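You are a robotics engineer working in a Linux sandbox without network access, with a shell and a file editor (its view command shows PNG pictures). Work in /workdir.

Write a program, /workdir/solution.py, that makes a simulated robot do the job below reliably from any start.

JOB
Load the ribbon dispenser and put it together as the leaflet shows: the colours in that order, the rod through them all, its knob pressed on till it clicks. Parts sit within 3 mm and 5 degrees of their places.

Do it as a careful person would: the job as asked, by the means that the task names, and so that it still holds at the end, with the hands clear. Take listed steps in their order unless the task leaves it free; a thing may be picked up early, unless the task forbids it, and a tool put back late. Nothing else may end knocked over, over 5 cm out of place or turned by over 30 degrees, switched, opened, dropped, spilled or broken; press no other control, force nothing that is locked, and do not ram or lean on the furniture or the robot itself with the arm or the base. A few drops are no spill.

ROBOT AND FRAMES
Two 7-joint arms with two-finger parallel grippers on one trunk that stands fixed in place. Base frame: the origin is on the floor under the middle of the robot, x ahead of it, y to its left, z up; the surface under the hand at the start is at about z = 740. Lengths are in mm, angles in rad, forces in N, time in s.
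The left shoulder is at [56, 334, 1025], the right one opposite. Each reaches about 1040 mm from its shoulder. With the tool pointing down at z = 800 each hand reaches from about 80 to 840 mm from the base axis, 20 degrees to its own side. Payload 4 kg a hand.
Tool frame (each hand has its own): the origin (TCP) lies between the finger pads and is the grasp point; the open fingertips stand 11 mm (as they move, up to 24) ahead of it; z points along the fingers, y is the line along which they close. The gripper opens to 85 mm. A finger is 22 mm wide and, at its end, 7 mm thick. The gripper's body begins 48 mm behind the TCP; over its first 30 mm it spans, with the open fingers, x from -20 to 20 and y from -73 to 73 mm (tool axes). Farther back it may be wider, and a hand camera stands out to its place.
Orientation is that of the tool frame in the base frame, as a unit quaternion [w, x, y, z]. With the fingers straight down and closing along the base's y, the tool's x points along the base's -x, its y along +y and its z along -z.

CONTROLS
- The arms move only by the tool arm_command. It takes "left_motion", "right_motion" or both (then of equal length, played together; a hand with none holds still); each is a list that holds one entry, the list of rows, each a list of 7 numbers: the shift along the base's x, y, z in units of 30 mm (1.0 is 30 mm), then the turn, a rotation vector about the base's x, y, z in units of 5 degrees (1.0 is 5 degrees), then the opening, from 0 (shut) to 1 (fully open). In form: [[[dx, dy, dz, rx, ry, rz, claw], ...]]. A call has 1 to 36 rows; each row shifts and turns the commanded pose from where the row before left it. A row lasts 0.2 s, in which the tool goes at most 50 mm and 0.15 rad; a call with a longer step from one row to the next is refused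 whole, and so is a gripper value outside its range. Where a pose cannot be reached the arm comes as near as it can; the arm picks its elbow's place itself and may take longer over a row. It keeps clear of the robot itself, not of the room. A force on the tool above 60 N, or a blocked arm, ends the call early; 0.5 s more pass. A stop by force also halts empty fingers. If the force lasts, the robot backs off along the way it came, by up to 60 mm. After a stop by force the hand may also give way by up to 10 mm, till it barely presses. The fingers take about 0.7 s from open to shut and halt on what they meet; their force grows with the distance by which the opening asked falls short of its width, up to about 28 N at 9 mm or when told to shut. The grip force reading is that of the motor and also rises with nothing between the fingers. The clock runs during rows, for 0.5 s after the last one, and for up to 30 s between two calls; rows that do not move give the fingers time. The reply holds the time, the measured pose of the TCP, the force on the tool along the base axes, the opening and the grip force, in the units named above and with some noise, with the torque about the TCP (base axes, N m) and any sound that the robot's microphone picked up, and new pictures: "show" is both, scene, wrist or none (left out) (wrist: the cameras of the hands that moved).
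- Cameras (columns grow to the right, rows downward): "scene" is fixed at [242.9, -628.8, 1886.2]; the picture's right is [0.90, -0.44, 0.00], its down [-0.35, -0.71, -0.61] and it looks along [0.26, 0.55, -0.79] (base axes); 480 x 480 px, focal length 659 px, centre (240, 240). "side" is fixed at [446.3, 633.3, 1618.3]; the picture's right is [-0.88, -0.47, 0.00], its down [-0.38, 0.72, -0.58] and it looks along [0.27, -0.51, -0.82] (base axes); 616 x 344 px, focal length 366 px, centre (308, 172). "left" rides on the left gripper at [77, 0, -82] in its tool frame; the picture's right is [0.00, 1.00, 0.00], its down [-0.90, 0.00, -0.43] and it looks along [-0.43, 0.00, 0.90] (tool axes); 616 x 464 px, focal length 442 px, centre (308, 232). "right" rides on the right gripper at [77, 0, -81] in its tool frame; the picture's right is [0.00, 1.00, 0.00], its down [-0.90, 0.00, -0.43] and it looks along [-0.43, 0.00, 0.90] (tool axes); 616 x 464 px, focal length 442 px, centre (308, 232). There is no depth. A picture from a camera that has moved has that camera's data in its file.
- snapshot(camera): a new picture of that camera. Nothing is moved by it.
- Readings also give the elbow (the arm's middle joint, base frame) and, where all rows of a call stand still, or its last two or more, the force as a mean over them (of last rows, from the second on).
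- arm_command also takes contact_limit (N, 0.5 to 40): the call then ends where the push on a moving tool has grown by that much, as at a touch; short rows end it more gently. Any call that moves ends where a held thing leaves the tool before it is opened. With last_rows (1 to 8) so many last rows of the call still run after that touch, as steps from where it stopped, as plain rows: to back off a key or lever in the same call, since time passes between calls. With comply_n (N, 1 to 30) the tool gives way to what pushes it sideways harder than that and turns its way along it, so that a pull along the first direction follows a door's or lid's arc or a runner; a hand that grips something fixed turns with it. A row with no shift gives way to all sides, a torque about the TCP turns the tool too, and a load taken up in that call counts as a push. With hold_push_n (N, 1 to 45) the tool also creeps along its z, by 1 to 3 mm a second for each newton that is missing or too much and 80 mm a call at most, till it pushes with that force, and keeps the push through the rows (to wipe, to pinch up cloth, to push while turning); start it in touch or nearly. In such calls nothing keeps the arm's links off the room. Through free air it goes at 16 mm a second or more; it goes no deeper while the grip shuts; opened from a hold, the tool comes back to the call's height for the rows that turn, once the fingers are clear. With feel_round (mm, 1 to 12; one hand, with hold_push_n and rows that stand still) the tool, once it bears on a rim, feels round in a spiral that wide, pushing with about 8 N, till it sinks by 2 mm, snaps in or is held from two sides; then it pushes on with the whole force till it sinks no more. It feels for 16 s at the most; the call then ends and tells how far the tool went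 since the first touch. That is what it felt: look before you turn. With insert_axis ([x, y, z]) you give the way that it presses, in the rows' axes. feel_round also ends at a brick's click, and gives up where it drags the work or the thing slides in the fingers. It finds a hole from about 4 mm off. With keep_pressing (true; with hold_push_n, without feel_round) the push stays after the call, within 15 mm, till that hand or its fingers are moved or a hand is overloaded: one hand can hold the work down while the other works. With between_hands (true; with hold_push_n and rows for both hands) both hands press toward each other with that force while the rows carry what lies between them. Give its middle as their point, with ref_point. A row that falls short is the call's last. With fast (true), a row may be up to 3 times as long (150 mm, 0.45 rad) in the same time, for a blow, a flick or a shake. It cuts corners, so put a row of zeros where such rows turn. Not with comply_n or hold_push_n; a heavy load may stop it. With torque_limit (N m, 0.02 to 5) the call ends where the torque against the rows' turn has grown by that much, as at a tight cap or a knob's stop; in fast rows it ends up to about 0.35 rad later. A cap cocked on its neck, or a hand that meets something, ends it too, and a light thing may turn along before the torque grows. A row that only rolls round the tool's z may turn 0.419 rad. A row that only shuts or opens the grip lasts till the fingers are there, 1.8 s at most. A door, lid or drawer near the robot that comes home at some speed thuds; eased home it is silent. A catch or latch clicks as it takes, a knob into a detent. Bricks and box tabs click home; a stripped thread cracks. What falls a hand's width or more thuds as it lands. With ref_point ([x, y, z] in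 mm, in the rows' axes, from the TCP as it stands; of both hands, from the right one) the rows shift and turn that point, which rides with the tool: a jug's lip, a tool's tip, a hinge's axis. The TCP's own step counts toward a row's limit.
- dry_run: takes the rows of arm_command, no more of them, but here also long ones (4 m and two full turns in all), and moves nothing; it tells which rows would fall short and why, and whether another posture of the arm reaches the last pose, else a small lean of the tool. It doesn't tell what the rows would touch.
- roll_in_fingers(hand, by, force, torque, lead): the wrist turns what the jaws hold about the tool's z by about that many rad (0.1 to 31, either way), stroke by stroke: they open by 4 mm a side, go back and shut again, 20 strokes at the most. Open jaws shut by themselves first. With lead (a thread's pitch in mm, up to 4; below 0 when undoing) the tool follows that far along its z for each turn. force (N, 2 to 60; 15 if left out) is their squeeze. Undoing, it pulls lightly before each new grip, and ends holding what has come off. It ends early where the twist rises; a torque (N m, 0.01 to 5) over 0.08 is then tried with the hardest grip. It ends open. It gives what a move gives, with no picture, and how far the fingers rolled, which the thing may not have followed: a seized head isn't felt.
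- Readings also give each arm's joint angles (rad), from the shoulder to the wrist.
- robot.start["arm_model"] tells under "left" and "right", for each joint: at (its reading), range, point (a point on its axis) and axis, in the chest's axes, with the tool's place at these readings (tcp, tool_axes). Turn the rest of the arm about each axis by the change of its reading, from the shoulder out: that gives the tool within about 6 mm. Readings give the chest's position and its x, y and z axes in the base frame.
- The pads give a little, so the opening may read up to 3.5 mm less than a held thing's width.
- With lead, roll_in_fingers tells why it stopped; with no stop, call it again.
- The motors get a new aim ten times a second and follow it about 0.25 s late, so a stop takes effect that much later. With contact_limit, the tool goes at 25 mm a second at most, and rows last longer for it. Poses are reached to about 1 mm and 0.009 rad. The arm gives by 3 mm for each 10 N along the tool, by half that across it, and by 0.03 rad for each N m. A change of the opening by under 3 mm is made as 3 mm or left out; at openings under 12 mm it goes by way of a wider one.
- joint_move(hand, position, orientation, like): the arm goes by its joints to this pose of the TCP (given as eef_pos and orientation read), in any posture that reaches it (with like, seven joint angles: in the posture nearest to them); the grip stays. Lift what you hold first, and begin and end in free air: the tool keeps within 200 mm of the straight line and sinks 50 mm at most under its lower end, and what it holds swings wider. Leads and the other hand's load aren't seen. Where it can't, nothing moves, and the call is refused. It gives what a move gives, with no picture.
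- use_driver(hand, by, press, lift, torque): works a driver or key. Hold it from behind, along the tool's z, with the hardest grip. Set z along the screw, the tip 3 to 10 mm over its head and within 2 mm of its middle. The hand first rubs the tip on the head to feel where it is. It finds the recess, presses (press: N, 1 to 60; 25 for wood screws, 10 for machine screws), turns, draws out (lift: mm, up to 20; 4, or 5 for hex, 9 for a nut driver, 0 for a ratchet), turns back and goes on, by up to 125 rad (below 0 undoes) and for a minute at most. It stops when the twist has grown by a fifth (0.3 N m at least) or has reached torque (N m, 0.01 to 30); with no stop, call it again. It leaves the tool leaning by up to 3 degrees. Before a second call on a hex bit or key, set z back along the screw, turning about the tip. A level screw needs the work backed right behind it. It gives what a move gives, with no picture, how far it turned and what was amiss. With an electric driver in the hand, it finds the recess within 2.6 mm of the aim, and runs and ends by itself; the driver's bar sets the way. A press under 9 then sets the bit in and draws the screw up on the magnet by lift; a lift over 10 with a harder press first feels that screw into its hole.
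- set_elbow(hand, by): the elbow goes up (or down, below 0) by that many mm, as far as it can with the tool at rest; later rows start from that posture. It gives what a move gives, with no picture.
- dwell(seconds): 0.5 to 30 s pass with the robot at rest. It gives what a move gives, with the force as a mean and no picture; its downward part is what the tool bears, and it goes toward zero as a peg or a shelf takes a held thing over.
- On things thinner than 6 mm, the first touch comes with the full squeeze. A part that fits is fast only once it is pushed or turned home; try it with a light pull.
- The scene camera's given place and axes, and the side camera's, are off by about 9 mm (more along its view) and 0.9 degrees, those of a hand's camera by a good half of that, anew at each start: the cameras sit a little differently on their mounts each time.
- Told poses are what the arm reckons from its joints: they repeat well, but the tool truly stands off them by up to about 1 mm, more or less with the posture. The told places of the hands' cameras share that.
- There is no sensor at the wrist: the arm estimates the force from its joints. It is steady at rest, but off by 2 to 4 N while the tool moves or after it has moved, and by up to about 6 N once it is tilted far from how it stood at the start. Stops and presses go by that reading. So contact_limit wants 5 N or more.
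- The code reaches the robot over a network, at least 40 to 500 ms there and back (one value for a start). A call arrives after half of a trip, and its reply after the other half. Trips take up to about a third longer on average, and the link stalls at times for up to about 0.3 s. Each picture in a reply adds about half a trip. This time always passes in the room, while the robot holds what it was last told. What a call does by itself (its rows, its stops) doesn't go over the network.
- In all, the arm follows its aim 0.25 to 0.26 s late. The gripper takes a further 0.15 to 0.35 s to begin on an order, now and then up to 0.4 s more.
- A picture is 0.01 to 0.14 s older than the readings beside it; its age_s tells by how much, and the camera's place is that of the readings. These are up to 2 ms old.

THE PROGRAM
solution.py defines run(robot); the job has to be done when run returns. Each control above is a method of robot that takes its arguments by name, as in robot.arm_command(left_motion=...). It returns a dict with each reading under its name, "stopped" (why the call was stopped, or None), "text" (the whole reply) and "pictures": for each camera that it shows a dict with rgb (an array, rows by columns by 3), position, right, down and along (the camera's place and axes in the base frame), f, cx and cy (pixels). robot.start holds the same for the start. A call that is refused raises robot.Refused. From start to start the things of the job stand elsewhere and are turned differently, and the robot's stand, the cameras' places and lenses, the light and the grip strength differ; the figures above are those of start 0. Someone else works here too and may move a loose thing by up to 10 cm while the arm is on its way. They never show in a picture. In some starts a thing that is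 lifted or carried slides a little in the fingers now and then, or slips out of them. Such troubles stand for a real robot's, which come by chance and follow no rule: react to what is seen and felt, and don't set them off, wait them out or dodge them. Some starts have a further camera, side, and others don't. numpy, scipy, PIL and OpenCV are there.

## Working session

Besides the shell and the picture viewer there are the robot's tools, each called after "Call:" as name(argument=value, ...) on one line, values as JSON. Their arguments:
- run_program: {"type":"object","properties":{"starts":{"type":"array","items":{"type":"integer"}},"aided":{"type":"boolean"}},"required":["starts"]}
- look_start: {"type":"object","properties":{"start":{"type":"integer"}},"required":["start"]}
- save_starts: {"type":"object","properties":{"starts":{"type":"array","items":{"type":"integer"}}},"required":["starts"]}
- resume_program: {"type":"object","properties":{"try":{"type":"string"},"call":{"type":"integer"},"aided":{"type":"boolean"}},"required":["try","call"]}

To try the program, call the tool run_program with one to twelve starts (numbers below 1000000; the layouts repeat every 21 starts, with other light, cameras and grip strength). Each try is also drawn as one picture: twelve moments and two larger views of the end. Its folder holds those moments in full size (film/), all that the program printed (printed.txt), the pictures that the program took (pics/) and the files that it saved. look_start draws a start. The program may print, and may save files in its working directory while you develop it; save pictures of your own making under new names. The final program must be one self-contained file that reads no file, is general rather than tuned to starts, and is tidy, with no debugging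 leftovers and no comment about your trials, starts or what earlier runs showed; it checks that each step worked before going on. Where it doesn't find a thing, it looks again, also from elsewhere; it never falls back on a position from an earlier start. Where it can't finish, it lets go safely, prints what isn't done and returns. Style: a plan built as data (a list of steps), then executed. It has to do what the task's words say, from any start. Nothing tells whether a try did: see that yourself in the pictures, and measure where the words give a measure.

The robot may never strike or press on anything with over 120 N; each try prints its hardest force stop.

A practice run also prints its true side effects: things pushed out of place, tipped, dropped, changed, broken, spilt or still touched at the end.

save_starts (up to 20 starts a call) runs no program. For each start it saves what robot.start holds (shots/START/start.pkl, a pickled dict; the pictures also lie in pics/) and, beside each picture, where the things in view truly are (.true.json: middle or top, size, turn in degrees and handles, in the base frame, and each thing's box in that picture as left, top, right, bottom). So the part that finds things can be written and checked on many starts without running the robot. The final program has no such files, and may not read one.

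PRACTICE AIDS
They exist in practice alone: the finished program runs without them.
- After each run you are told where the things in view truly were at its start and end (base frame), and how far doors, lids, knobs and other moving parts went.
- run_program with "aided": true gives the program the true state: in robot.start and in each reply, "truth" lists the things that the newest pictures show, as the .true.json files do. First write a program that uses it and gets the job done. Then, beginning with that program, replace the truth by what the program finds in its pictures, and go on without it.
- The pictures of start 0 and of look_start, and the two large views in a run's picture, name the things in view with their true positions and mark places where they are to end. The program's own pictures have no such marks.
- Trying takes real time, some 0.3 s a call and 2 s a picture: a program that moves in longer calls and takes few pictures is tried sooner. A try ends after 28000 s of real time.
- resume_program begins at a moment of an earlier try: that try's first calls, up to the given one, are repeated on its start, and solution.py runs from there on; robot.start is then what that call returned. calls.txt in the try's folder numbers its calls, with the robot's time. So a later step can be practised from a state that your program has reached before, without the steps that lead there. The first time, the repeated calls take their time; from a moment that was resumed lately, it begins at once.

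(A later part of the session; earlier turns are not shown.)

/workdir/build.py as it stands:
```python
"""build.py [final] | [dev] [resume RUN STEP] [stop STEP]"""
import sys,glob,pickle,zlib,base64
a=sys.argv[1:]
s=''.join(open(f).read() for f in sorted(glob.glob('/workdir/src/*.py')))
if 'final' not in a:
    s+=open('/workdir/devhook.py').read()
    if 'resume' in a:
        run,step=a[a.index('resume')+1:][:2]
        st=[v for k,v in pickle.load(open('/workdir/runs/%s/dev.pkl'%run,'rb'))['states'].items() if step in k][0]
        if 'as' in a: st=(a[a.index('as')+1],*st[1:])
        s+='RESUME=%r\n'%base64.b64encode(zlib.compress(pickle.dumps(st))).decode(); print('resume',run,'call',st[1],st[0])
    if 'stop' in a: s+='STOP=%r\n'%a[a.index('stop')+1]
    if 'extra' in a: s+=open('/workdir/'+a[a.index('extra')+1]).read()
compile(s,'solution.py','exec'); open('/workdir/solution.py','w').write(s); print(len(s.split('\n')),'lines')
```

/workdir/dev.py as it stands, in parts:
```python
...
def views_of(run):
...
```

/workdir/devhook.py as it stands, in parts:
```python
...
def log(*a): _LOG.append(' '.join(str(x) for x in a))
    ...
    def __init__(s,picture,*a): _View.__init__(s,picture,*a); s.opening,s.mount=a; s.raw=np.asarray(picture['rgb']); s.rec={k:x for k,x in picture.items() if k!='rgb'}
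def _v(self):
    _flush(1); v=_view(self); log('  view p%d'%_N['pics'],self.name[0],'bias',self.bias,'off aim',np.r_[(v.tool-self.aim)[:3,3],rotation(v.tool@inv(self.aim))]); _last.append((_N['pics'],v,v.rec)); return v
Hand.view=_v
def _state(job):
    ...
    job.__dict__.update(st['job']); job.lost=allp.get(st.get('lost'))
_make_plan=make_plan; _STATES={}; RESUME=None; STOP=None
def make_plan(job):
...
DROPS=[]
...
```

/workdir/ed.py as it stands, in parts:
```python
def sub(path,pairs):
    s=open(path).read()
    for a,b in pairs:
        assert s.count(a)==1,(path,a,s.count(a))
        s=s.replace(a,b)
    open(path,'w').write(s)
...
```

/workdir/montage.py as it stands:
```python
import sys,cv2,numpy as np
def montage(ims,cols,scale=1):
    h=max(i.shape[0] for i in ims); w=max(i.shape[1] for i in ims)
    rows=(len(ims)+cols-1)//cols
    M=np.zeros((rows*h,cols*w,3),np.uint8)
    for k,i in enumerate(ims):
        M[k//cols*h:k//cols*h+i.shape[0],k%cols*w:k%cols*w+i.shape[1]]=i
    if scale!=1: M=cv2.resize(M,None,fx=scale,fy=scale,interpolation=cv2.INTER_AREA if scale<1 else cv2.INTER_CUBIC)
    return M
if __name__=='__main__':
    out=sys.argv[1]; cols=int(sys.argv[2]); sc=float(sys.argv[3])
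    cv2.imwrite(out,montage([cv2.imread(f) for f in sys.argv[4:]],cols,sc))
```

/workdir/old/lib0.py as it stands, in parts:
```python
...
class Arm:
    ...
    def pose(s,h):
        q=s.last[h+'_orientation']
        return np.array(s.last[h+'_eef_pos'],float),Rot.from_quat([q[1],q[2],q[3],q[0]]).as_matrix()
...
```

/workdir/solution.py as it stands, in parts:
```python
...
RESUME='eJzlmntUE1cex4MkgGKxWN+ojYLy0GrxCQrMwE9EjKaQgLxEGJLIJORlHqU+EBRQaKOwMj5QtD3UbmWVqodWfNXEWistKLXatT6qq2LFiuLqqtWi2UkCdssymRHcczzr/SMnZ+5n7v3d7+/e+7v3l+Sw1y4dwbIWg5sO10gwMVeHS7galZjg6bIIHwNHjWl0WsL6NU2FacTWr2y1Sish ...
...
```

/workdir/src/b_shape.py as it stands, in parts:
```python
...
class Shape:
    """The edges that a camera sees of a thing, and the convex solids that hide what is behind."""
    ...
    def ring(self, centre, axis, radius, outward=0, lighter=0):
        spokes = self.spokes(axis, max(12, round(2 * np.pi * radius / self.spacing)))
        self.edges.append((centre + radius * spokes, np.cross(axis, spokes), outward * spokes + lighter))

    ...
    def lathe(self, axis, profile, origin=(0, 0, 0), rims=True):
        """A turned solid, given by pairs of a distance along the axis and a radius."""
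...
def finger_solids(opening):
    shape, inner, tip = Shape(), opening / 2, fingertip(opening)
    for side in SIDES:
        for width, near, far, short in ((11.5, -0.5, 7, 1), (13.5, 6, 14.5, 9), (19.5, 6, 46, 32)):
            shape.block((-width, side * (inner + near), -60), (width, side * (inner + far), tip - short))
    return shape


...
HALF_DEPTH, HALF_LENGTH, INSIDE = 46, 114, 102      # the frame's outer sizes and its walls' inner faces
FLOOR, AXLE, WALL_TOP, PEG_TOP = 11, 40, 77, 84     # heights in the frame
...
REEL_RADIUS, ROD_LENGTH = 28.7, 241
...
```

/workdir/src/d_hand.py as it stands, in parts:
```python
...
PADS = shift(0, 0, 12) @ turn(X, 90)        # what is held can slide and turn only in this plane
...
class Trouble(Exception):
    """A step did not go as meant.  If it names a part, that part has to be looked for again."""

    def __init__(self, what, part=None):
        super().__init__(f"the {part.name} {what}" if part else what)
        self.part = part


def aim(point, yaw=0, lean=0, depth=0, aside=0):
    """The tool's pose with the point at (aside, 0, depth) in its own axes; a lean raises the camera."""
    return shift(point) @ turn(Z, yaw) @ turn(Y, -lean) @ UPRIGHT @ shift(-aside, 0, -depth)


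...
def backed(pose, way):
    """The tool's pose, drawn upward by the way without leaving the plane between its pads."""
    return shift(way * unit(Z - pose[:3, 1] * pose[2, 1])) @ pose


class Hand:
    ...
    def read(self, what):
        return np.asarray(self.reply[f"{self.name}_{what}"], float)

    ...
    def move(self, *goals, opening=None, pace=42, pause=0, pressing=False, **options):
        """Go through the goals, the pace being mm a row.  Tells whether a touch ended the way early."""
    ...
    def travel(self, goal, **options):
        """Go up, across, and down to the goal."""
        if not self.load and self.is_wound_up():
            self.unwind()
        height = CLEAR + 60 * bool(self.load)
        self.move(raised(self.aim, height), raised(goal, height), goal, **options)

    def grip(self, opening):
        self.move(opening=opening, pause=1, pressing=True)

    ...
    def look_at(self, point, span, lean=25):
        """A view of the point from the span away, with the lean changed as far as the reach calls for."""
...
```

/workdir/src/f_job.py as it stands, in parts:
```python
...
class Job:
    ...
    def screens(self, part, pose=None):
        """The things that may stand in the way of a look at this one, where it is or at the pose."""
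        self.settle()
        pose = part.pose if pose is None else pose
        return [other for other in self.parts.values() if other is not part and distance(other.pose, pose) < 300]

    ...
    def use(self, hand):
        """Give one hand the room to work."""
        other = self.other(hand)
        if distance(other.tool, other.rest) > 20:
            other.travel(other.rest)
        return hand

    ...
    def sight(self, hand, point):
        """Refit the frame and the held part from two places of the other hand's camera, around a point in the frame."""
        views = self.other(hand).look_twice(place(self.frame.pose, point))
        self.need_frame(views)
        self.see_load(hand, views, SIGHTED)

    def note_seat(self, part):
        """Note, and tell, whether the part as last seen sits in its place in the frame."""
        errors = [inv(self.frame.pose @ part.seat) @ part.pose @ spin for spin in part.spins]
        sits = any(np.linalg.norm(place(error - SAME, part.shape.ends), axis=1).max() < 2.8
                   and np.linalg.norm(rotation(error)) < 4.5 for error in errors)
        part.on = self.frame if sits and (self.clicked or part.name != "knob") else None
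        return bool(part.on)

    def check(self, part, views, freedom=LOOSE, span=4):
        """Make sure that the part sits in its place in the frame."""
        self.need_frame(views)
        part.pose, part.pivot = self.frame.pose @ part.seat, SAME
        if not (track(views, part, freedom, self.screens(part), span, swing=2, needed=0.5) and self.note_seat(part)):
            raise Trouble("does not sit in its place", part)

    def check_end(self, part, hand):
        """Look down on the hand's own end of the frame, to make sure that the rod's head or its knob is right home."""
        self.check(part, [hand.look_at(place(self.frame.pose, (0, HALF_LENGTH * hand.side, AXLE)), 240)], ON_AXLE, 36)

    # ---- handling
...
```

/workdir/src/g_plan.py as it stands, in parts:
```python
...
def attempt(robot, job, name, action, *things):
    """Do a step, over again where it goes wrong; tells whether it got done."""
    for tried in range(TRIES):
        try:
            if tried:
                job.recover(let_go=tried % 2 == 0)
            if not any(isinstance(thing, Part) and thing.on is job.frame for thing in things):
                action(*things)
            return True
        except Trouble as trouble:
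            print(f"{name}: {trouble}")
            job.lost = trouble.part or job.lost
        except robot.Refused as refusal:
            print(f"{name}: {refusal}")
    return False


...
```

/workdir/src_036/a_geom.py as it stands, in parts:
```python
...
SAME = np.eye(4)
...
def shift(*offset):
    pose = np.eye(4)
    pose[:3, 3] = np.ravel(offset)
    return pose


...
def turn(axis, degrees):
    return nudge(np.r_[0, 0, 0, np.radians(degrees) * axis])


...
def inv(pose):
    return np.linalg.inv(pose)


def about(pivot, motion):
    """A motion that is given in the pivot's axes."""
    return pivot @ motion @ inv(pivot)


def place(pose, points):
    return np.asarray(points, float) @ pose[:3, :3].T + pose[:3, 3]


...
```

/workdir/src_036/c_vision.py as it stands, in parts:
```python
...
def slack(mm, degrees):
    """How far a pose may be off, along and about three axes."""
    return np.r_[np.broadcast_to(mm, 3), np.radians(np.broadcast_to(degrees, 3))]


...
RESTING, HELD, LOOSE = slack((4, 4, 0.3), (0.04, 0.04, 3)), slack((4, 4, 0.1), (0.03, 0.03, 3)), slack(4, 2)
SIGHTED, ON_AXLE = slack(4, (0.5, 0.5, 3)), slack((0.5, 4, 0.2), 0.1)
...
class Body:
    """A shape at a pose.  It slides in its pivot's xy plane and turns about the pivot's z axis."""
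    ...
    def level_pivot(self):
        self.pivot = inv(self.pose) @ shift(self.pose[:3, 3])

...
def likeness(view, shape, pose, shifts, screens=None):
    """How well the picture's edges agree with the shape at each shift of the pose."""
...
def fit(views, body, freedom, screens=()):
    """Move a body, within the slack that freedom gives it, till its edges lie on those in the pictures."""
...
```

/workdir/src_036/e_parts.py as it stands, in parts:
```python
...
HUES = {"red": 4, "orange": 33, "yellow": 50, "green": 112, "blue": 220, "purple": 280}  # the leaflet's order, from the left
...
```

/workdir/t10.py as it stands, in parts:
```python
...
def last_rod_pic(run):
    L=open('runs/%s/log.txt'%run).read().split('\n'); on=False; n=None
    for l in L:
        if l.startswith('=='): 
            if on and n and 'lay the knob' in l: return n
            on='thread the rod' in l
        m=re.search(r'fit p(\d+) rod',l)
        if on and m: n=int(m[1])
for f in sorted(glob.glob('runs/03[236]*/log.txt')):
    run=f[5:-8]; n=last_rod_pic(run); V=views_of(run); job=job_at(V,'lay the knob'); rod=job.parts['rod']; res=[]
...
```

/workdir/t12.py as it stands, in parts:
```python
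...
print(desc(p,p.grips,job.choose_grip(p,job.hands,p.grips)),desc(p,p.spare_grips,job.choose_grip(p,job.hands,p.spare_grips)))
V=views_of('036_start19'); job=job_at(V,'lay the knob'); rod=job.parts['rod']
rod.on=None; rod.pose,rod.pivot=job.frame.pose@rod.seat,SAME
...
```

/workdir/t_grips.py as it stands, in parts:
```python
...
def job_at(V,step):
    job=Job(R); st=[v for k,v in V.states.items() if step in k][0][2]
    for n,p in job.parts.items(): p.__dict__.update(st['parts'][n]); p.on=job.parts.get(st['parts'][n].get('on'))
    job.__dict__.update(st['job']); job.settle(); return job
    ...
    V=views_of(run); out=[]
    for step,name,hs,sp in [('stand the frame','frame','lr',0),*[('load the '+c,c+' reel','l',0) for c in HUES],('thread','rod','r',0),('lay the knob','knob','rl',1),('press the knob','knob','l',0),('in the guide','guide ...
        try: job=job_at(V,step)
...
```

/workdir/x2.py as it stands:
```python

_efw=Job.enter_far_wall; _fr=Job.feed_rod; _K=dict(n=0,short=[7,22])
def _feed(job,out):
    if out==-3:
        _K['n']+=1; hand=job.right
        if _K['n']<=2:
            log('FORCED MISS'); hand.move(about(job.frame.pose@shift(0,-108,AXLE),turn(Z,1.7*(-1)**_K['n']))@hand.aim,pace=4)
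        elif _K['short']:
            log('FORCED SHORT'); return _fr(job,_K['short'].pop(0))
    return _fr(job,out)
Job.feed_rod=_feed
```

```bash
cd /workdir; cat > t13.py <<'E'
from t_grips import *
V=views_of('037_start19'); job=job_at(V,'lay the knob'); rod=job.parts['rod']; v=V[4]
for y in range(4,-16,-1):
    rod.on=None; rod.pose,rod.pivot=job.frame.pose@shift(0,y,0)@rod.seat,SAME
    l=likeness(v,rod.shape,rod.pose,np.zeros((1,3)),job.screens(rod))
    fit([v],rod,ON_AXLE,job.screens(rod)); print(y,l,'%.2f'%rod.match,rod.seen,(inv(job.frame.pose@rod.seat)@rod.pose)[:3,3])
E
python t13.py; python montage.py v/m.jpg 1 1.6 runs/037_start19/f004.jpg
```

```text
4 [0.11] 0.63 76 [0.68 6.96 0.01]
3 [0.1] 0.61 110 [0.69 1.59 0.02]
2 [0.15] 0.62 110 [0.69 1.59 0.02]
1 [0.25] 0.62 110 [0.69 1.59 0.02]
0 [0.2] 0.62 110 [0.69 1.58 0.02]
-1 [0.11] 0.62 110 [0.69 1.58 0.02]
-2 [0.02] 0.62 110 [0.69 1.58 0.02]
-3 [0.02] 0.73 111 [ 0.69 -7.3   0.02]
-4 [0.07] 0.73 112 [ 0.69 -7.3   0.02]
-5 [0.19] 0.74 111 [ 0.7  -7.3   0.02]
-6 [0.32] 0.90 116 [ 0.69 -9.02 -0.  ]
-7 [0.42] 0.90 116 [ 0.69 -9.02 -0.  ]
-8 [0.5] 0.90 116 [ 0.69 -9.02 -0.  ]
-9 [0.48] 0.90 116 [ 0.7  -9.02 -0.  ]
-10 [0.45] 0.90 116 [ 0.69 -9.02 -0.  ]
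-11 [0.32] 0.90 116 [ 0.69 -9.02 -0.  ]
-12 [0.21] 0.90 116 [ 0.7  -9.03 -0.  ]
-13 [0.13] 0.91 116 [ 0.69 -9.03 -0.  ]
-14 [0.1] 0.48 122 [  0.7  -15.05   0.01]
-15 [0.1] 0.48 122 [  0.7  -15.08   0.01]
```

View /workdir/v/m.jpg

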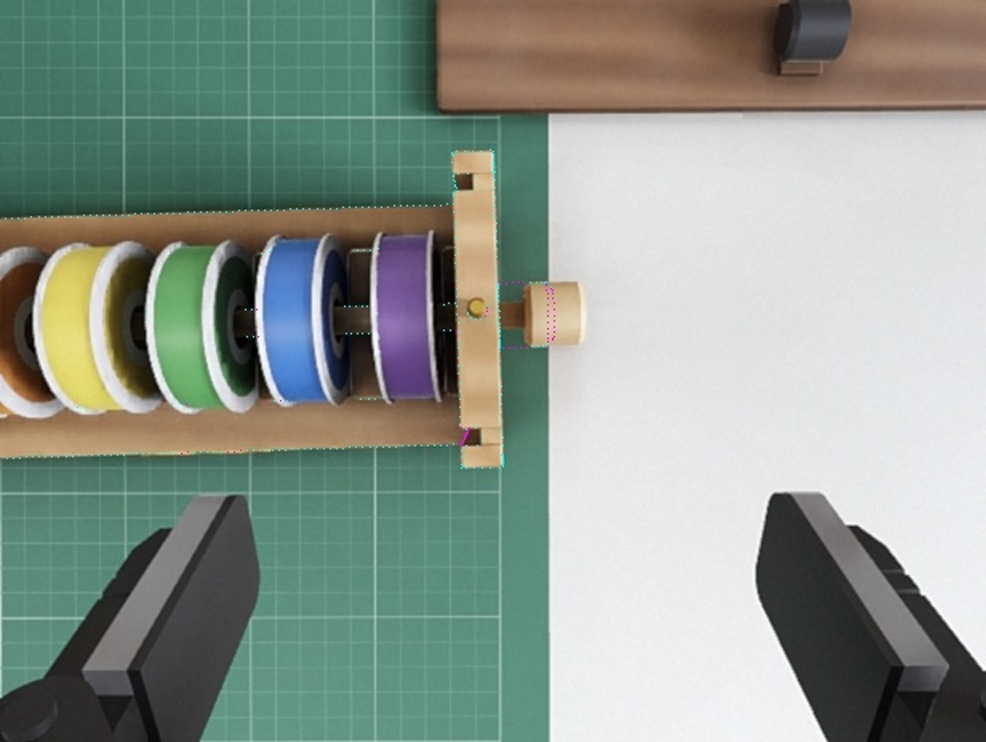

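```bash
cd /workdir; python - <<'E'
from ed import *
sub('src/f_job.py',[
('''    def check(self, part, views, freedom=LOOSE, span=4):''','''    def check(self, part, views, freedom=LOOSE, ways=(SAME,)):'''),
('''self.screens(part), span, swing=2, needed=0.5) and self.note_seat(part)):''','''self.screens(part), span=4, swing=2, ways=ways, needed=0.5) and self.note_seat(part)):'''),
('''        self.check(part, [hand.look_at(place(self.frame.pose, (0, HALF_LENGTH * hand.side, AXLE)), 240)], ON_AXLE, 36)
''','''        view = hand.look_at(place(self.frame.pose, (0, HALF_LENGTH * hand.side, AXLE)), 240)
        self.check(part, [view], ON_AXLE, [shift(out * hand.side * Y) for out in range(0, 40, 6)])
''')])
E
cat > t13.py <<'E'
from t_grips import *
import re
def chk(run,n,step,name,side):
    V=views_of(run); job=job_at(V,step); p=job.parts[name]; job.clicked=True; p.on=None; t=time.time()
    try: job.check(p,[V[n]],ON_AXLE,[shift(out*side*Y) for out in range(0,40,6)]); r='sits'
    except Trouble as e: r=str(e)
    print(run,name,r,'m%.2f'%p.match,(inv(job.frame.pose@p.seat)@p.pose)[:3,3],'%.1fs'%(time.time()-t))
chk('037_start19',4,'lay the knob','rod',-1); chk('036_start19',31,'lay the knob','rod',-1)
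for f in sorted(glob.glob('runs/03[236]*/log.txt')):
    run=f[5:-8]; s=open(f).read()
    if '== slot in the guide' not in s: continue
    n=re.findall(r'fit p(\d+) knob',s[:s.index('== slot in the guide')])[-1]
    chk(run,int(n),'in the guide','knob',1)
E
python t13.py; python build.py resume 036_start19 "thread the rod" stop "press the knob" extra x2.py
```

```text
037_start19 rod the rod does not sit in its place m0.90 [ 0.69 -9.03 -0.  ] 0.8s
036_start19 rod the rod does not sit in its place m0.99 [  0.3  -24.82  -0.01] 0.8s
032_start24 knob sits m0.92 [-0.84 -0.86  0.  ] 0.5s
032_start25 knob sits m0.71 [-0.61 -0.75 -0.  ] 0.5s
032_start26 knob sits m0.74 [-0.32 -0.89  0.  ] 0.6s
032_start27 knob sits m0.84 [-0.19 -0.67  0.01] 0.6s
032_start28 knob sits m0.84 [-0.6  -0.31  0.02] 0.6s
032_start29 knob sits m0.90 [-0.71 -0.62 -0.04] 0.6s
033_start0 knob sits m0.93 [-0.58 -0.   -0.04] 0.6s
033_start11 knob sits m0.79 [-0.56 -0.28  0.01] 0.6s
033_start12 knob sits m0.89 [-0.9  -0.44  0.  ] 0.6s
033_start3 knob sits m0.91 [-0.88 -0.2  -0.04] 0.5s
033_start7 knob sits m0.74 [-0.06 -0.9   0.02] 0.6s
033_start8 knob sits m0.93 [ 0.25 -0.85  0.02] 0.6s
036_start11 knob sits m0.69 [-0.58 -0.91  0.01] 0.6s
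036_start14 knob sits m0.70 [-0.33 -0.88 -0.  ] 0.5s
036_start15 knob sits m0.74 [-0.57 -0.76  0.  ] 0.5s
036_start16 knob sits m0.75 [-0.79 -0.81 -0.01] 0.5s
036_start17 knob sits m0.87 [-0.61 -0.65  0.02] 0.6s
036_start18 knob sits m0.71 [-0.69 -0.86 -0.  ] 0.6s
036_start20 knob sits m0.90 [-0.73  0.34 -0.04] 0.5s
resume 036_start19 call 116 thread the rod
1721 lines
```

Call:
resume_program(try="036_start19", call=116)

```text
start 19: the program ran to its end; ended at 452 s after 69 calls; force stops 0; side effects: none; picture: runs/038_start19/film.png
truly, at the start (base frame, mm): dispenser frame middle [640.0, 75.0, 782.0], turned -91.0 degrees; ribbon reel middle [694.0, 415.0, 777.0], turned 175.0 degrees; ribbon reel middle [596.0, 359.0, 777.0], turned 175.0 degrees; ribbon reel middle [688.0, 350.0, 777.0], turned 175.0 degrees; ribbon reel middle [609.0, 488.0, 777.0], turned 175.0 degrees; ribbon reel middle [700.0, 480.0, 777.0], turned 175.0 degrees; ribbon reel middle [602.0, 424.0, 777.0], turned 175.0 degrees; back panel middle [776.0, 407.0, 781.0], turned -95.0 degrees; notched guide middle [711.0, -235.0, 766.0], turned -90.0 degrees; reel rod middle [662.0, -236.0, 764.0], turned 0.0 degrees; dispenser lid middle [794.0, -235.0, 773.0], turned -90.0 degrees; end knob middle [611.0, -236.0, 759.0], turned -180.0 degrees; reel rack middle [677.0, 417.0, 752.0], turned -95.0 degrees
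truly, at the end (base frame, mm): dispenser frame middle [502.0, -7.0, 782.0], turned -90.0 degrees; ribbon reel middle [501.0, 79.0, 781.0], turned 0.0 degrees; ribbon reel middle [501.0, 45.0, 781.0], turned -180.0 degrees; ribbon reel middle [501.0, 10.0, 781.0], turned 0.0 degrees; ribbon reel middle [501.0, -24.0, 781.0], turned -180.0 degrees; ribbon reel middle [503.0, -57.0, 781.0], turned -180.0 degrees; ribbon reel middle [502.0, -92.0, 781.0], turned -179.0 degrees; back panel middle [775.0, 408.0, 781.0], turned -95.0 degrees; notched guide middle [710.0, -235.0, 766.0], turned -90.0 degrees; reel rod middle [501.0, -10.0, 780.0], turned 0.0 degrees; dispenser lid middle [793.0, -235.0, 773.0], turned -90.0 degrees; end knob middle [501.0, 119.0, 780.0], turned -180.0 degrees; rod board middle [715.0, -235.0, 752.0], turned -90.0 degrees; reel rack middle [675.0, 417.0, 752.0], turned -95.0 degrees
The dispenser is loaded and put together.
calls 185 pics 9 clock 451 real 246
```

```bash
cd /workdir; ./L 038_start19 "thread the rod" 130 | sed -n '22,60p'
```

```text
 c137 t343 r n1 d[-0.4 -0.1 0.3] @ [503.9, -179.7, 793.8] F [1.3, -2.3, 1.9] o 21.7 
FORCED MISS
 c138 t344 r n3 d[-1.9 0. 0.] r[-0. -0. -1.7] @ [502.2, -179.7, 793.8] F [2.1, 0.0, 0.1] o 21.7 
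 c139 t347 r n10 d[1. 37. -0.9] @ [503.1, -143.3, 793.6] F [-0.2, -3.7, 2.3] o 21.7 {'cl': 8} 
 c140 t349 r n1 d[0. 0. 0.] @ [502.2, -142.7, 792.9] F [0.4, -0.6, 1.4] o 37.6 
 c141 t350 r n2 d[0. 0. 70.] @ [501.7, -142.8, 863.7] F [1.8, -1.2, 0.7] o 37.6 
 c142 t351 l n1 d[-0.3 15. -0.] @ [500.3, 138.8, 816.6] F [-0.6, 0.8, 2.1] o 0.0 {'cl': 20} 
 c143 t353 l n2 d[0. 0. 70.] @ [499.6, 138.9, 885.6] F [-0.4, 0.8, 0.9] o 0.0 
 c144 t359 r n24 d[-50.2 20.1 51.6] r[-38.3 -37.8 90.8] @ [451.7, -122.5, 914.0] F [0.5, 0.1, 0.5] o 85.1 
 fit p4 frame OK m0.88 n360 [502.03 -6.4 740.35 -0.02 0.01 -0.14] moved [0.76 1.2 0.35 -0.02 0.01 -1.24]
 fit p4 rod OK m0.98 n111 [502.08 -120.16 780.37 -0.04 0.01 -0.17] moved [0.33 0.23 -0.02 -0.02 -0. -0.03]
```

```bash
cd /workdir; sed -i "s/_K=dict(n=0/_K=dict(n=2/" x2.py; python build.py resume 036_start19 "thread the rod" stop "thread the rod" extra x2.py
```

```text
resume 036_start19 call 116 thread the rod
1721 lines
```

Call:
resume_program(try="036_start19", call=116)

```text
start 19: the program ran to its end; ended at 6780 s after 1652 calls; force stops 0; side effects: none; picture: runs/039_start19/film.png
truly, at the start (base frame, mm): dispenser frame middle [640.0, 75.0, 782.0], turned -91.0 degrees; ribbon reel middle [694.0, 415.0, 777.0], turned 175.0 degrees; ribbon reel middle [596.0, 359.0, 777.0], turned 175.0 degrees; ribbon reel middle [688.0, 350.0, 777.0], turned 175.0 degrees; ribbon reel middle [609.0, 488.0, 777.0], turned 175.0 degrees; ribbon reel middle [700.0, 480.0, 777.0], turned 175.0 degrees; ribbon reel middle [602.0, 424.0, 777.0], turned 175.0 degrees; back panel middle [776.0, 407.0, 781.0], turned -95.0 degrees; notched guide middle [711.0, -235.0, 766.0], turned -90.0 degrees; reel rod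 middle [662.0, -236.0, 764.0], turned 0.0 degrees; dispenser lid middle [794.0, -235.0, 773.0], turned -90.0 degrees; end knob middle [611.0, -236.0, 759.0], turned -180.0 degrees; reel rack middle [677.0, 417.0, 752.0], turned -95.0 degrees
truly, at the end (base frame, mm): dispenser frame middle [510.0, -9.0, 782.0], turned -87.0 degrees; ribbon reel middle [505.0, 77.0, 781.0], turned -177.0 degrees; ribbon reel middle [507.0, 43.0, 781.0], turned -177.0 degrees; ribbon reel middle [510.0, 8.0, 781.0], turned -177.0 degrees; ribbon reel middle [510.0, -26.0, 781.0], turned -177.0 degrees; ribbon reel middle [511.0, -60.0, 781.0], turned -177.0 degrees; ribbon reel middle [514.0, -94.0, 781.0], turned -177.0 degrees; back panel middle [775.0, 408.0, 781.0], turned -95.0 degrees; notched guide middle [711.0, -235.0, 766.0], turned -90.0 degrees; reel rod middle [510.0, -20.0, 780.0], turned 3.0 degrees; dispenser lid middle [794.0, -235.0, 773.0], turned -90.0 degrees; end knob middle [611.0, -236.0, 759.0], turned -180.0 degrees; reel rack middle [675.0, 417.0, 752.0], turned -95.0 degrees; ribbon dispenser leaflet middle [950.0, 148.0, 873.0], turned -93.0 degrees; rod board middle [716.0, -235.0, 752.0], turned -90.0 degrees
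[p4 c144] thread the rod: the rod does not sit in its place
[p29 c211] thread the rod: the left arm was held up: out of reach
[p30 c215] thread the rod: the rod is not where it was
[p100 c375] thread the rod: the right arm was held up: out of reach
[p100 c378] thread the rod: the right arm was held up: out of reach
[p101 c382] thread the rod: the rod is not where it was
[p109 c403] thread the rod: the rod is not free to be gripped
[p180 c563] thread the rod: the rod is not where it was
[p249 c721] thread the rod: the rod is not where it was
[p326 c903] thread the rod: the rod is not where it was
[p327 c906] thread the rod: the rod is not free to be gripped
[p337 c932] thread the rod: the rod is not where it was
[p406 c1092] thread the rod: the rod is not where it was
[p484 c1271] thread the rod: the right arm was held up: out of reach
[p485 c1276] thread the rod: the rod is not free to be gripped
[p556 c1446] thread the rod: the rod is not where it was
[p629 c1617] thread the rod: the rod is not between the fingers
[p689 c1762] thread the rod: the right arm was held up: out of reach
[p689 c1765] thread the rod: the right arm was held up: out of reach
[p689 c1768] thread the rod: the right arm was held up: out of reach
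Not done: 
calls 1768 pics 689 clock 6780 real 7419
```

```bash
cd /workdir; ./C 039_start19 141 216 140 | grep -v '^ c.* [lr] n' | head -70; ./C 039_start19 207 216 190 | grep '^ c'
```

```text
 fit p4 frame OK m0.78 n360 [501.18 -7.27 740.44 0.01 0. 0.4]
 fit p4 rod OK m0.85 n112 [502.68 -128.13 780.44 0. 0. 0.44]
!! TROUBLE the rod does not sit in its place
== recover thread the rod#144
 out p5 rod OK m0.61 n279 mid [536. -24. 785.] z-row [-0. -0.27 0.96] yaw -3
 fit p7 frame OK m0.72 n779 [501.41 -7.05 739.88 0.02 0.02 0.42]
 fit p7 rod OK m0.62 n260 [545.97 -110.57 774.74 -13.35 -0.19 2.19]
 out p7 rod OK m0.75 n351 mid [542. -32. 753.] z-row [0. -0.01 1.] yaw 0
 out p7 rod OK m0.61 n272 mid [460. -18. 787.] z-row [0. 0. 1.] yaw 0
 fit p9 frame OK m0.83 n830 [500.97 -7.22 739.51 0.02 0.01 0.32]
 fit p9 rod OK m0.59 n504 [465.7 -100.88 778.52 0.29 -0.02 0.31]
 out p9 rod FAIL m0.59 n498 mid [465. -18. 779.] z-row [0. 0.01 1.] yaw 0
 out p9 rod OK m0.64 n268 mid [536. -16. 785.] z-row [0. -0.33 0.94] yaw -4
 fit p11 frame OK m0.75 n808 [501.33 -7.01 739.77 0.03 0.03 0.42]
 fit p11 rod OK m0.39 n484 [530.47 -96.93 808.7 -17.99 0.46 -2.45]
 out p11 rod FAIL m0.40 n480 mid [534. -18. 783.] z-row [-0. -0.31 0.95] yaw -2
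 out p11 rod OK m0.69 n207 mid [541. 35. 758.] z-row [-0. 0.16 0.99] yaw 178
 fit p13 frame OK m0.75 n510 [500.37 -6.52 739.87 0. -0.01 0.73]
 fit p13 rod OK m0.65 n395 [549.69 112.24 728.14 0.4 16.42 175.27]
 out p13 rod OK m0.71 n402 mid [541. 24. 751.] z-row [-0. 0. 1.] yaw -179
 out p14 rod FAIL m0.24 n133 mid [472. -21. 753.] z-row [0. -0.03 1.] yaw 2
 out p14 rod FAIL m0.38 n58 mid [621. -91. 753.] z-row [0. -0.03 1.] yaw -86
 out p14 rod FAIL m0.43 n114 mid [632. -18. 753.] z-row [-0. -0.03 1.] yaw -80
 out p14 rod FAIL m0.17 n232 mid [458. -49. 780.] z-row [-0. 0. 1.] yaw 0
 out p15 rod OK m0.83 n185 mid [533. 10. 778.] z-row [-0. -0.14 0.99] yaw -176
 fit p17 frame OK m0.75 n707 [500.16 -6.7 740.09 0. -0.01 0.85]
 fit p17 rod OK m0.68 n372 [522.55 89.45 790.04 -0.26 11.25 -175.63]
 out p17 rod OK m0.61 n513 mid [536. 10. 786.] z-row [0. -0.18 0.98] yaw -175
 out p17 rod OK m0.62 n258 mid [464. 8. 784.] z-row [-0. -0.18 0.98] yaw 180
 fit p19 frame OK m0.86 n829 [500.23 -6.53 739.84 -0. 0.02 0.79]
 fit p19 rod OK m0.54 n517 [467.06 91.57 792.87 -0.19 -11.98 178.65]
 out p19 rod OK m0.61 n489 mid [465. 15. 779.] z-row [-0. 0.01 1.] yaw -179
 out p19 rod OK m0.94 n130 mid [542. -47. 751.] z-row [-0. 0.05 1.] yaw 2
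 fit p21 frame OK m0.76 n791 [501.39 -7.11 740.07 0.03 0.01 0.38]
 fit p21 rod OK m0.60 n328 [543.24 -133.73 749.93 0.58 0.08 0.44]
 out p21 rod OK m0.59 n283 mid [542. -39. 751.] z-row [-0. 0. 1.] yaw 0
 out p21 rod OK m0.56 n216 mid [469. -46. 780.] z-row [-0. 0.25 0.97] yaw 3
 fit p23 frame OK m0.82 n840 [501.14 -7.27 739.84 0.02 0.01 0.35]
 fit p23 rod OK m0.41 n479 [474.72 -125.72 750.97 17.1 0.51 3.77]
 out p23 rod FAIL m0.42 n478 mid [469. -46. 775.] z-row [0. 0.29 0.96] yaw 4
 out p24 rod FAIL m0.46 n54 mid [450. -95. 753.] z-row [0. -0.03 1.] yaw 81
 out p24 rod FAIL m0.03 n31 mid [898. -220. 753.] z-row [-0. -0.03 1.] yaw -82
 out p24 rod OK m0.60 n187 mid [505. -125. 777.] z-row [0. 0.2 0.98] yaw 93
 fit p26 frame OK m0.79 n793 [501.56 -7.46 740.4 0.03 0. 0.45]
 fit p26 rod FAIL m0.26 n478 [586.3 -120.51 760.38 9.17 9.54 92.82]
 out p26 rod FAIL m0.15 n494 mid [505. -125. 777.] z-row [0. 0.2 0.98] yaw 93
 out p26 rod FAIL m0.31 n208 mid [563. -107. 753.] z-row [0. -0.03 1.] yaw -86
 out p27 rod OK m0.67 n215 mid [543. 23. 753.] z-row [-0. -0.03 1.] yaw -179
 fit p29 frame OK m0.78 n572 [500.56 -6.57 739.56 0.01 -0. 0.77]
 fit p29 rod OK m0.89 n295 [543.2 102.47 742.98 0.02 0.45 -179.02]
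 out p29 rod OK m0.64 n352 mid [540. 17. 752.] z-row [-0. -0.01 1.] yaw -179
== thread the rod (call 210, t592)
!! TROUBLE the left arm was held up: out of reach
== recover thread the rod#211
== thread the rod (call 213, t608)
 fit p30 rod FAIL m0.40 n172 [538.88 99.96 752.91 -43.27 0.16 -173.61]
!! TROUBLE the rod is not where it was
== recover thread the rod#215
 c207 t588 l n8 d[-182.9 17.6 -150.3] r[-0. -19. 0.] @ [432.4, 66.6, 904.3] F [-1.2, -0.4, -0.2] o 85.1 
 c209 t592 l n8 d[109.7 -89.9 36.4] r[-0. 36. -0.] @ [542.3, -23.2, 941.1] F [-0.1, 0.6, -0.2] o 85.1 
 c211 t605 l n24 d[53.8 141.7 -119.8] r[4.4 44.5 102.7] @ [576.3, 67.7, 894.6] F [-0.8, -0.2, 1.8] o 37.6 
 c212 t606 l n1 d[0. 0. 0.] @ [576.3, 67.9, 894.3] F [-0.9, -0.3, 1.8] o 37.6 
 c213 t608 r n1 d[0. 0. 0.] @ [430.3, -349.5, 1020.0] F [-0.6, -0.9, -0.3] o 85.1 
 c214 t612 l n9 d[3.6 50.3 -62.8] r[-10.2 5. 35.] @ [578.9, 118.6, 832.2] F [-0.3, -0.2, 1.5] o 37.6 
 c216 t614 l n1 d[0. 0. 39.4] @ [579.5, 118.7, 871.3] F [0.6, -0.4, 1.2] o 37.6 
```

```bash
cd /workdir; for c in 211 375 378 1271 1762 1765; do grep -B2 "^    c$c " runs/039_start19/log.txt | grep '^    c' | sed -E 's/ +/ /g; s/ ?T \[[^]]*\]//; s/ F \[[^]]*\]//' | cut -c1-330; echo; done
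```

```text
 c211 t605 l n24 d[ 53.8 141.7 -119.8] r[ 4.4 44.5 102.7] @ [576.3, 67.7, 894.6] o 37.6 J [0.4, 1.3, -0.2, 0.0, -1.6] 

 c375 t1217 r n25 d[-201.1 344.3 -232.4] r[ 9.1 52. -105.6] @ [643.3, -272.7, 941.0] o 38.0 J [0.1, 1.2, 0.1, 0.0, -1.2] 

 c377 t1219 r n1 d[0. 0. 0.] r[-0. 0. -0.] @ [643.0, -272.5, 940.7] o 38.0 J [0.1, 1.2, 0.1, 0.0, -1.2] 
 c378 t1222 r n13 d[ -43.1 134.4 -130.6] r[ 18.7 27.5 -47. ] @ [636.0, -266.7, 936.4] o 38.0 J [0.1, 1.2, 0.0, 0.0, -1.2] 

 c1270 t4752 l n14 d[-349.5 -346.5 92.4] r[ 0. 28. 0.] @ [430.2, 350.5, 1019.5] o 84.7 J [-0.1, 0.2, -0.1, 0.0, 0.0] 
 c1271 t4757 r n19 d[ 31.6 478.8 -154.9] r[-16.4 15. 91.2] @ [462.0, 120.4, 873.2] o 37.6 J [1.0, 1.2, -0.0, 0.3, 0.6] 

 c1762 t6771 r n23 d[-268.7 605.9 -218.3] r[-39.2 23.7 87.7] @ [529.7, 119.7, 871.2] o 38.0 J [1.0, 1.2, 0.2, 0.3, 0.7] 

 c1764 t6773 r n1 d[0. 0. 0.] r[0. 0. 0.] @ [529.9, 119.5, 871.2] o 38.0 J [1.0, 1.2, 0.2, 0.3, 0.7] 
 c1765 t6775 r n6 d[-25.1 4.1 -43.1] r[ 0.6 -16. 0.8] @ [529.9, 119.5, 871.2] o 38.0 J [1.0, 1.2, 0.2, 0.3, 0.7] 
```

```bash
cd /workdir; cat > t14.py <<'E'
from t_grips import *
import re
def rod2(sp):
    shape = Shape(sp)
    shape.lathe(Y, [(-20, 9), (-18, 11), (-2, 11)])
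    shape.spacing=2
    shape.lathe(Y, [(-2, 11), (0, 9), (0, 4.6), (ROD_LENGTH - 6, 4.6), (ROD_LENGTH, 1.4)], rims=False)
    shape.ring(ROD_LENGTH * Y, Y, 1.4); return shape
SH=[rod2(2),rod2(1),rod2(0.7)]
for run in ['032_start24','032_start25','032_start27','033_start0','036_start15','036_start19','036_start20']:
    V=views_of(run); s=open('runs/%s/log.txt'%run).read(); s=s[s.index('== thread the rod'):s.index('== lay the knob')]
    ns=[int(n) for n in re.findall(r'fit p(\d+) rod OK',s)]; job=job_at(V,'thread the rod'); rod=job.parts['rod']; out=[]
    st=[v for k,v in V.states.items() if 'lay the knob' in k][0][2]; hold=st['hands'][1][0]['hold']
    for sh in SH:
        b=Body(sh,V[ns[0]].drawn['rod']); b.level_pivot(); fit([V[ns[0]]],b,RESTING,job.screens(rod)); r='pick %.2f'%b.match
        n=ns[-2]; p0=V[n].drawn['rod']; b=Body(sh,p0,inv(hold)@PADS); fit([V[n-1],V[n]],b,SIGHTED,[Body(finger_solids(22),p0@inv(hold)),*job.screens(rod,p0)])
        out.append(r+' sight %.2f n%d tip %s'%(b.match,b.seen,place(b.pose-p0,ROD_LENGTH*Y).round(1)))
    print(run,' | '.join(out))
V=views_of('039_start19'); job=job_at(V,'#144'); rod=job.parts['rod']
for n in (7,13,17,19,21,29):
    p0=V[n].drawn['rod']; out=[]
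    for sh in SH:
        b=Body(sh,p0); fit([V[n-1],V[n]],b,slack(.01,.01),job.screens(rod,p0)); out.append('%.2f'%b.match)
    print('phantom',n,out)
E
python t14.py
```

```text
032_start24 pick 0.99 sight 0.97 n368 tip [-0.  0. -0.] | pick 0.97 sight 0.97 n368 tip [-0.  0. -0.] | pick 0.97 sight 0.97 n368 tip [-0.  0. -0.]
032_start25 pick 0.98 sight 0.99 n356 tip [-0.  0.  0.] | pick 0.97 sight 0.99 n356 tip [-0.  0.  0.] | pick 0.96 sight 0.99 n356 tip [-0.  0.  0.]
032_start27 pick 0.98 sight 1.00 n380 tip [-0.   0.   0.1] | pick 0.96 sight 1.00 n380 tip [-0.   0.   0.1] | pick 0.95 sight 1.00 n380 tip [-0.   0.   0.1]
033_start0 pick 0.98 sight 0.98 n397 tip [-0.  0. -0.] | pick 0.97 sight 0.98 n397 tip [-0.  0. -0.] | pick 0.96 sight 0.98 n397 tip [-0.  0. -0.]
036_start15 pick 0.97 sight 1.00 n374 tip [ 0.  0. -0.] | pick 0.95 sight 1.00 n374 tip [ 0.  0. -0.] | pick 0.94 sight 1.00 n374 tip [ 0.  0. -0.]
036_start19 pick 0.98 sight 0.95 n370 tip [-0.  0.  0.] | pick 0.96 sight 0.95 n370 tip [-0.  0.  0.] | pick 0.95 sight 0.95 n370 tip [-0.  0.  0.]
036_start20 pick 0.96 sight 0.98 n406 tip [-0.  0.  0.] | pick 0.94 sight 0.98 n406 tip [-0.  0.  0.] | pick 0.93 sight 0.98 n406 tip [-0.  0.  0.]
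phantom 7 ['0.74', '0.71', '0.68']
phantom 13 ['0.63', '0.57', '0.54']
phantom 17 ['0.62', '0.61', '0.61']
phantom 19 ['0.61', '0.61', '0.61']
phantom 21 ['0.58', '0.48', '0.42']
phantom 29 ['0.62', '0.62', '0.61']
```

```bash
cd /workdir; python - <<'E'
from ed import *
sub('src/d_hand.py',[('''    """A step did not go as meant.  If it names a part, that part has to be looked for again."""

    def __init__(self, what, part=None):
        super().__init__(f"the {part.name} {what}" if part else what)
        self.part = part
''','''    """A step did not go as meant.  A part that it names has to be looked for again, unless it is in plain sight."""

    def __init__(self, what, part=None, in_sight=False):
        super().__init__(f"the {part.name} {what}" if part else what)
        self.lost = None if in_sight else part
''')])
sub('src/g_plan.py',[('job.lost = trouble.part or job.lost','job.lost = trouble.lost or job.lost')])
sub('src/f_job.py',[('''            raise Trouble("does not sit in its place", part)
''','''            raise Trouble("does not sit in its place", part, in_sight=freedom is ON_AXLE and part.match > 0.7)
''')])
sub('devhook.py',[('''def _v(self):
''','''def _v(self):
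    if _N['pics']>MAXPICS: raise RuntimeError('too many pictures')
'''),('RESUME=None;','MAXPICS=170; RESUME=None;')])
E
grep -n "\.part\b" src/*.py devhook.py; echo "MAXPICS=30" >> x2.py; python build.py resume 036_start19 "thread the rod" stop "thread the rod" extra x2.py
```

```text
resume 036_start19 call 116 thread the rod
1723 lines
```

Call:
resume_program(try="036_start19", call=116)

```text
start 19: the program ran to its end; ended at 442 s after 61 calls; force stops 0; side effects: none; picture: runs/040_start19/film.png
truly, at the start (base frame, mm): dispenser frame middle [640.0, 75.0, 782.0], turned -91.0 degrees; ribbon reel middle [694.0, 415.0, 777.0], turned 175.0 degrees; ribbon reel middle [596.0, 359.0, 777.0], turned 175.0 degrees; ribbon reel middle [688.0, 350.0, 777.0], turned 175.0 degrees; ribbon reel middle [609.0, 488.0, 777.0], turned 175.0 degrees; ribbon reel middle [700.0, 480.0, 777.0], turned 175.0 degrees; ribbon reel middle [602.0, 424.0, 777.0], turned 175.0 degrees; back panel middle [776.0, 407.0, 781.0], turned -95.0 degrees; notched guide middle [711.0, -235.0, 766.0], turned -90.0 degrees; reel rod middle [662.0, -236.0, 764.0], turned 0.0 degrees; dispenser lid middle [794.0, -235.0, 773.0], turned -90.0 degrees; end knob middle [611.0, -236.0, 759.0], turned -180.0 degrees; reel rack middle [677.0, 417.0, 752.0], turned -95.0 degrees
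truly, at the end (base frame, mm): dispenser frame middle [501.0, -4.0, 782.0], turned -89.0 degrees; ribbon reel middle [499.0, 81.0, 781.0], turned -179.0 degrees; ribbon reel middle [499.0, 48.0, 781.0], turned -179.0 degrees; ribbon reel middle [500.0, 13.0, 781.0], turned 1.0 degrees; ribbon reel middle [501.0, -21.0, 781.0], turned -179.0 degrees; ribbon reel middle [502.0, -54.0, 781.0], turned -179.0 degrees; ribbon reel middle [503.0, -88.0, 781.0], turned -178.0 degrees; back panel middle [775.0, 408.0, 781.0], turned -95.0 degrees; notched guide middle [711.0, -235.0, 766.0], turned -90.0 degrees; reel rod middle [501.0, -9.0, 780.0], turned 1.0 degrees; dispenser lid middle [794.0, -235.0, 773.0], turned -90.0 degrees; end knob middle [611.0, -236.0, 759.0], turned -180.0 degrees; rod board middle [716.0, -235.0, 752.0], turned -90.0 degrees; reel rack middle [675.0, 417.0, 752.0], turned -95.0 degrees; ribbon dispenser leaflet middle [949.0, 149.0, 873.0], turned -93.0 degrees
[p4 c150] thread the rod: the rod does not sit in its place
The dispenser is loaded and put together.
calls 177 pics 8 clock 442 real 217
```

```bash
cd /workdir; ./L 040_start19 "thread the rod" 120 | tail -5; ./C 040_start19 150 177 120; grep "fit" runs/040_start19/log.txt | tail -2 | cut -c1-200
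```

```text
 c148 t360 l n2 d[0. 0. 70.] @ [498.5, 139.7, 886.1] F [-0.2, 0.8, 0.7] o 0.0 
 c149 t366 r n24 d[-53.6 44.4 49.9] r[-37.4 -38.2 88.8] @ [452.1, -122.2, 914.2] F [1.0, 1.1, 0.2] o 85.1 
 fit p4 frame OK m0.90 n357 [502.61 -5.49 740.34 -0.02 0.01 0.79] moved [1.67 2.17 0.34 -0.02 0.01 -0.33]
 fit p4 rod OK m0.92 n123 [504.42 -143.81 780.37 -0.01 0.01 1.23] moved [-0.1 -24.35 -0.02 0.01 0. 0.45]
!! TROUBLE the rod does not sit in its place
  fit p8 frame OK m0.81 n339 [502.03  -4.03 740.17   0.     0.01   0.76] moved [ 1.18  1.07  0.17  0.    0.01 -0.39]
  fit p8 rod OK m0.88 n106 [ 502.72 -119.06  780.15    0.01    0.01    0.7 ] moved [-0.84 -1.03 -0.02  0.   -0.   -0.06]
```

```bash
cd /workdir; cat > x3.py <<'E'

import random as _r
_run2=run; _mp=make_plan; _PUSH={}
def _shove(job,side,dx,dy,dyaw):
    hand=job.use(job.left if side>0 else job.right); g=job.frame.pose@aim((20,108*side,71),0,0,24)
    hand.travel(backed(g,30),opening=17); hand.move(g,pace=6,contact_limit=10); hand.grip(0)
    hand.move(shift(dx,dy,0)@about(job.frame.pose,turn(Z,dyaw))@hand.aim,pace=6,pressing=True)
    hand.grip(17); hand.move(shift(0,0,70)@hand.aim,pressing=True); log('SHOVED',side,dx,dy,dyaw)
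def make_plan(job):
    def wrap(name,f):
        def g(*a):
            for k in list(_PUSH):
                if k in name: _shove(job,*_PUSH.pop(k))
            return f(*a)
        return g
    return [(s[0],wrap(s[0],s[1]),*s[2:]) for s in _mp(job)]
def run(robot):
    g=_r.Random(int(np.sum(np.asarray(robot.start['pictures']['scene']['rgb'],np.int64)))+2)
    for k in (g.choice(['orange','green','purple','thread']),g.choice(['press the knob','in the guide','back panel','lid on'])):
        s=-1 if not _PUSH else 1
        _PUSH[k]=(g.choice((1,-1)),round(s*g.uniform(15,50)),round(g.uniform(-45,45)),round(g.uniform(-10,10)))
    for n in [g.choice(list(HUES)),g.choice(['rod','knob','lid','panel'])]:
        DROPS.append([n,round(g.uniform(-0.6,1),2),g.choice((0,1)) if n=='knob' else 0])
    print('PUSH',_PUSH,'DROPS',DROPS)
    _run2(robot)
E
python build.py extra x3.py
```

```text
1734 lines
```

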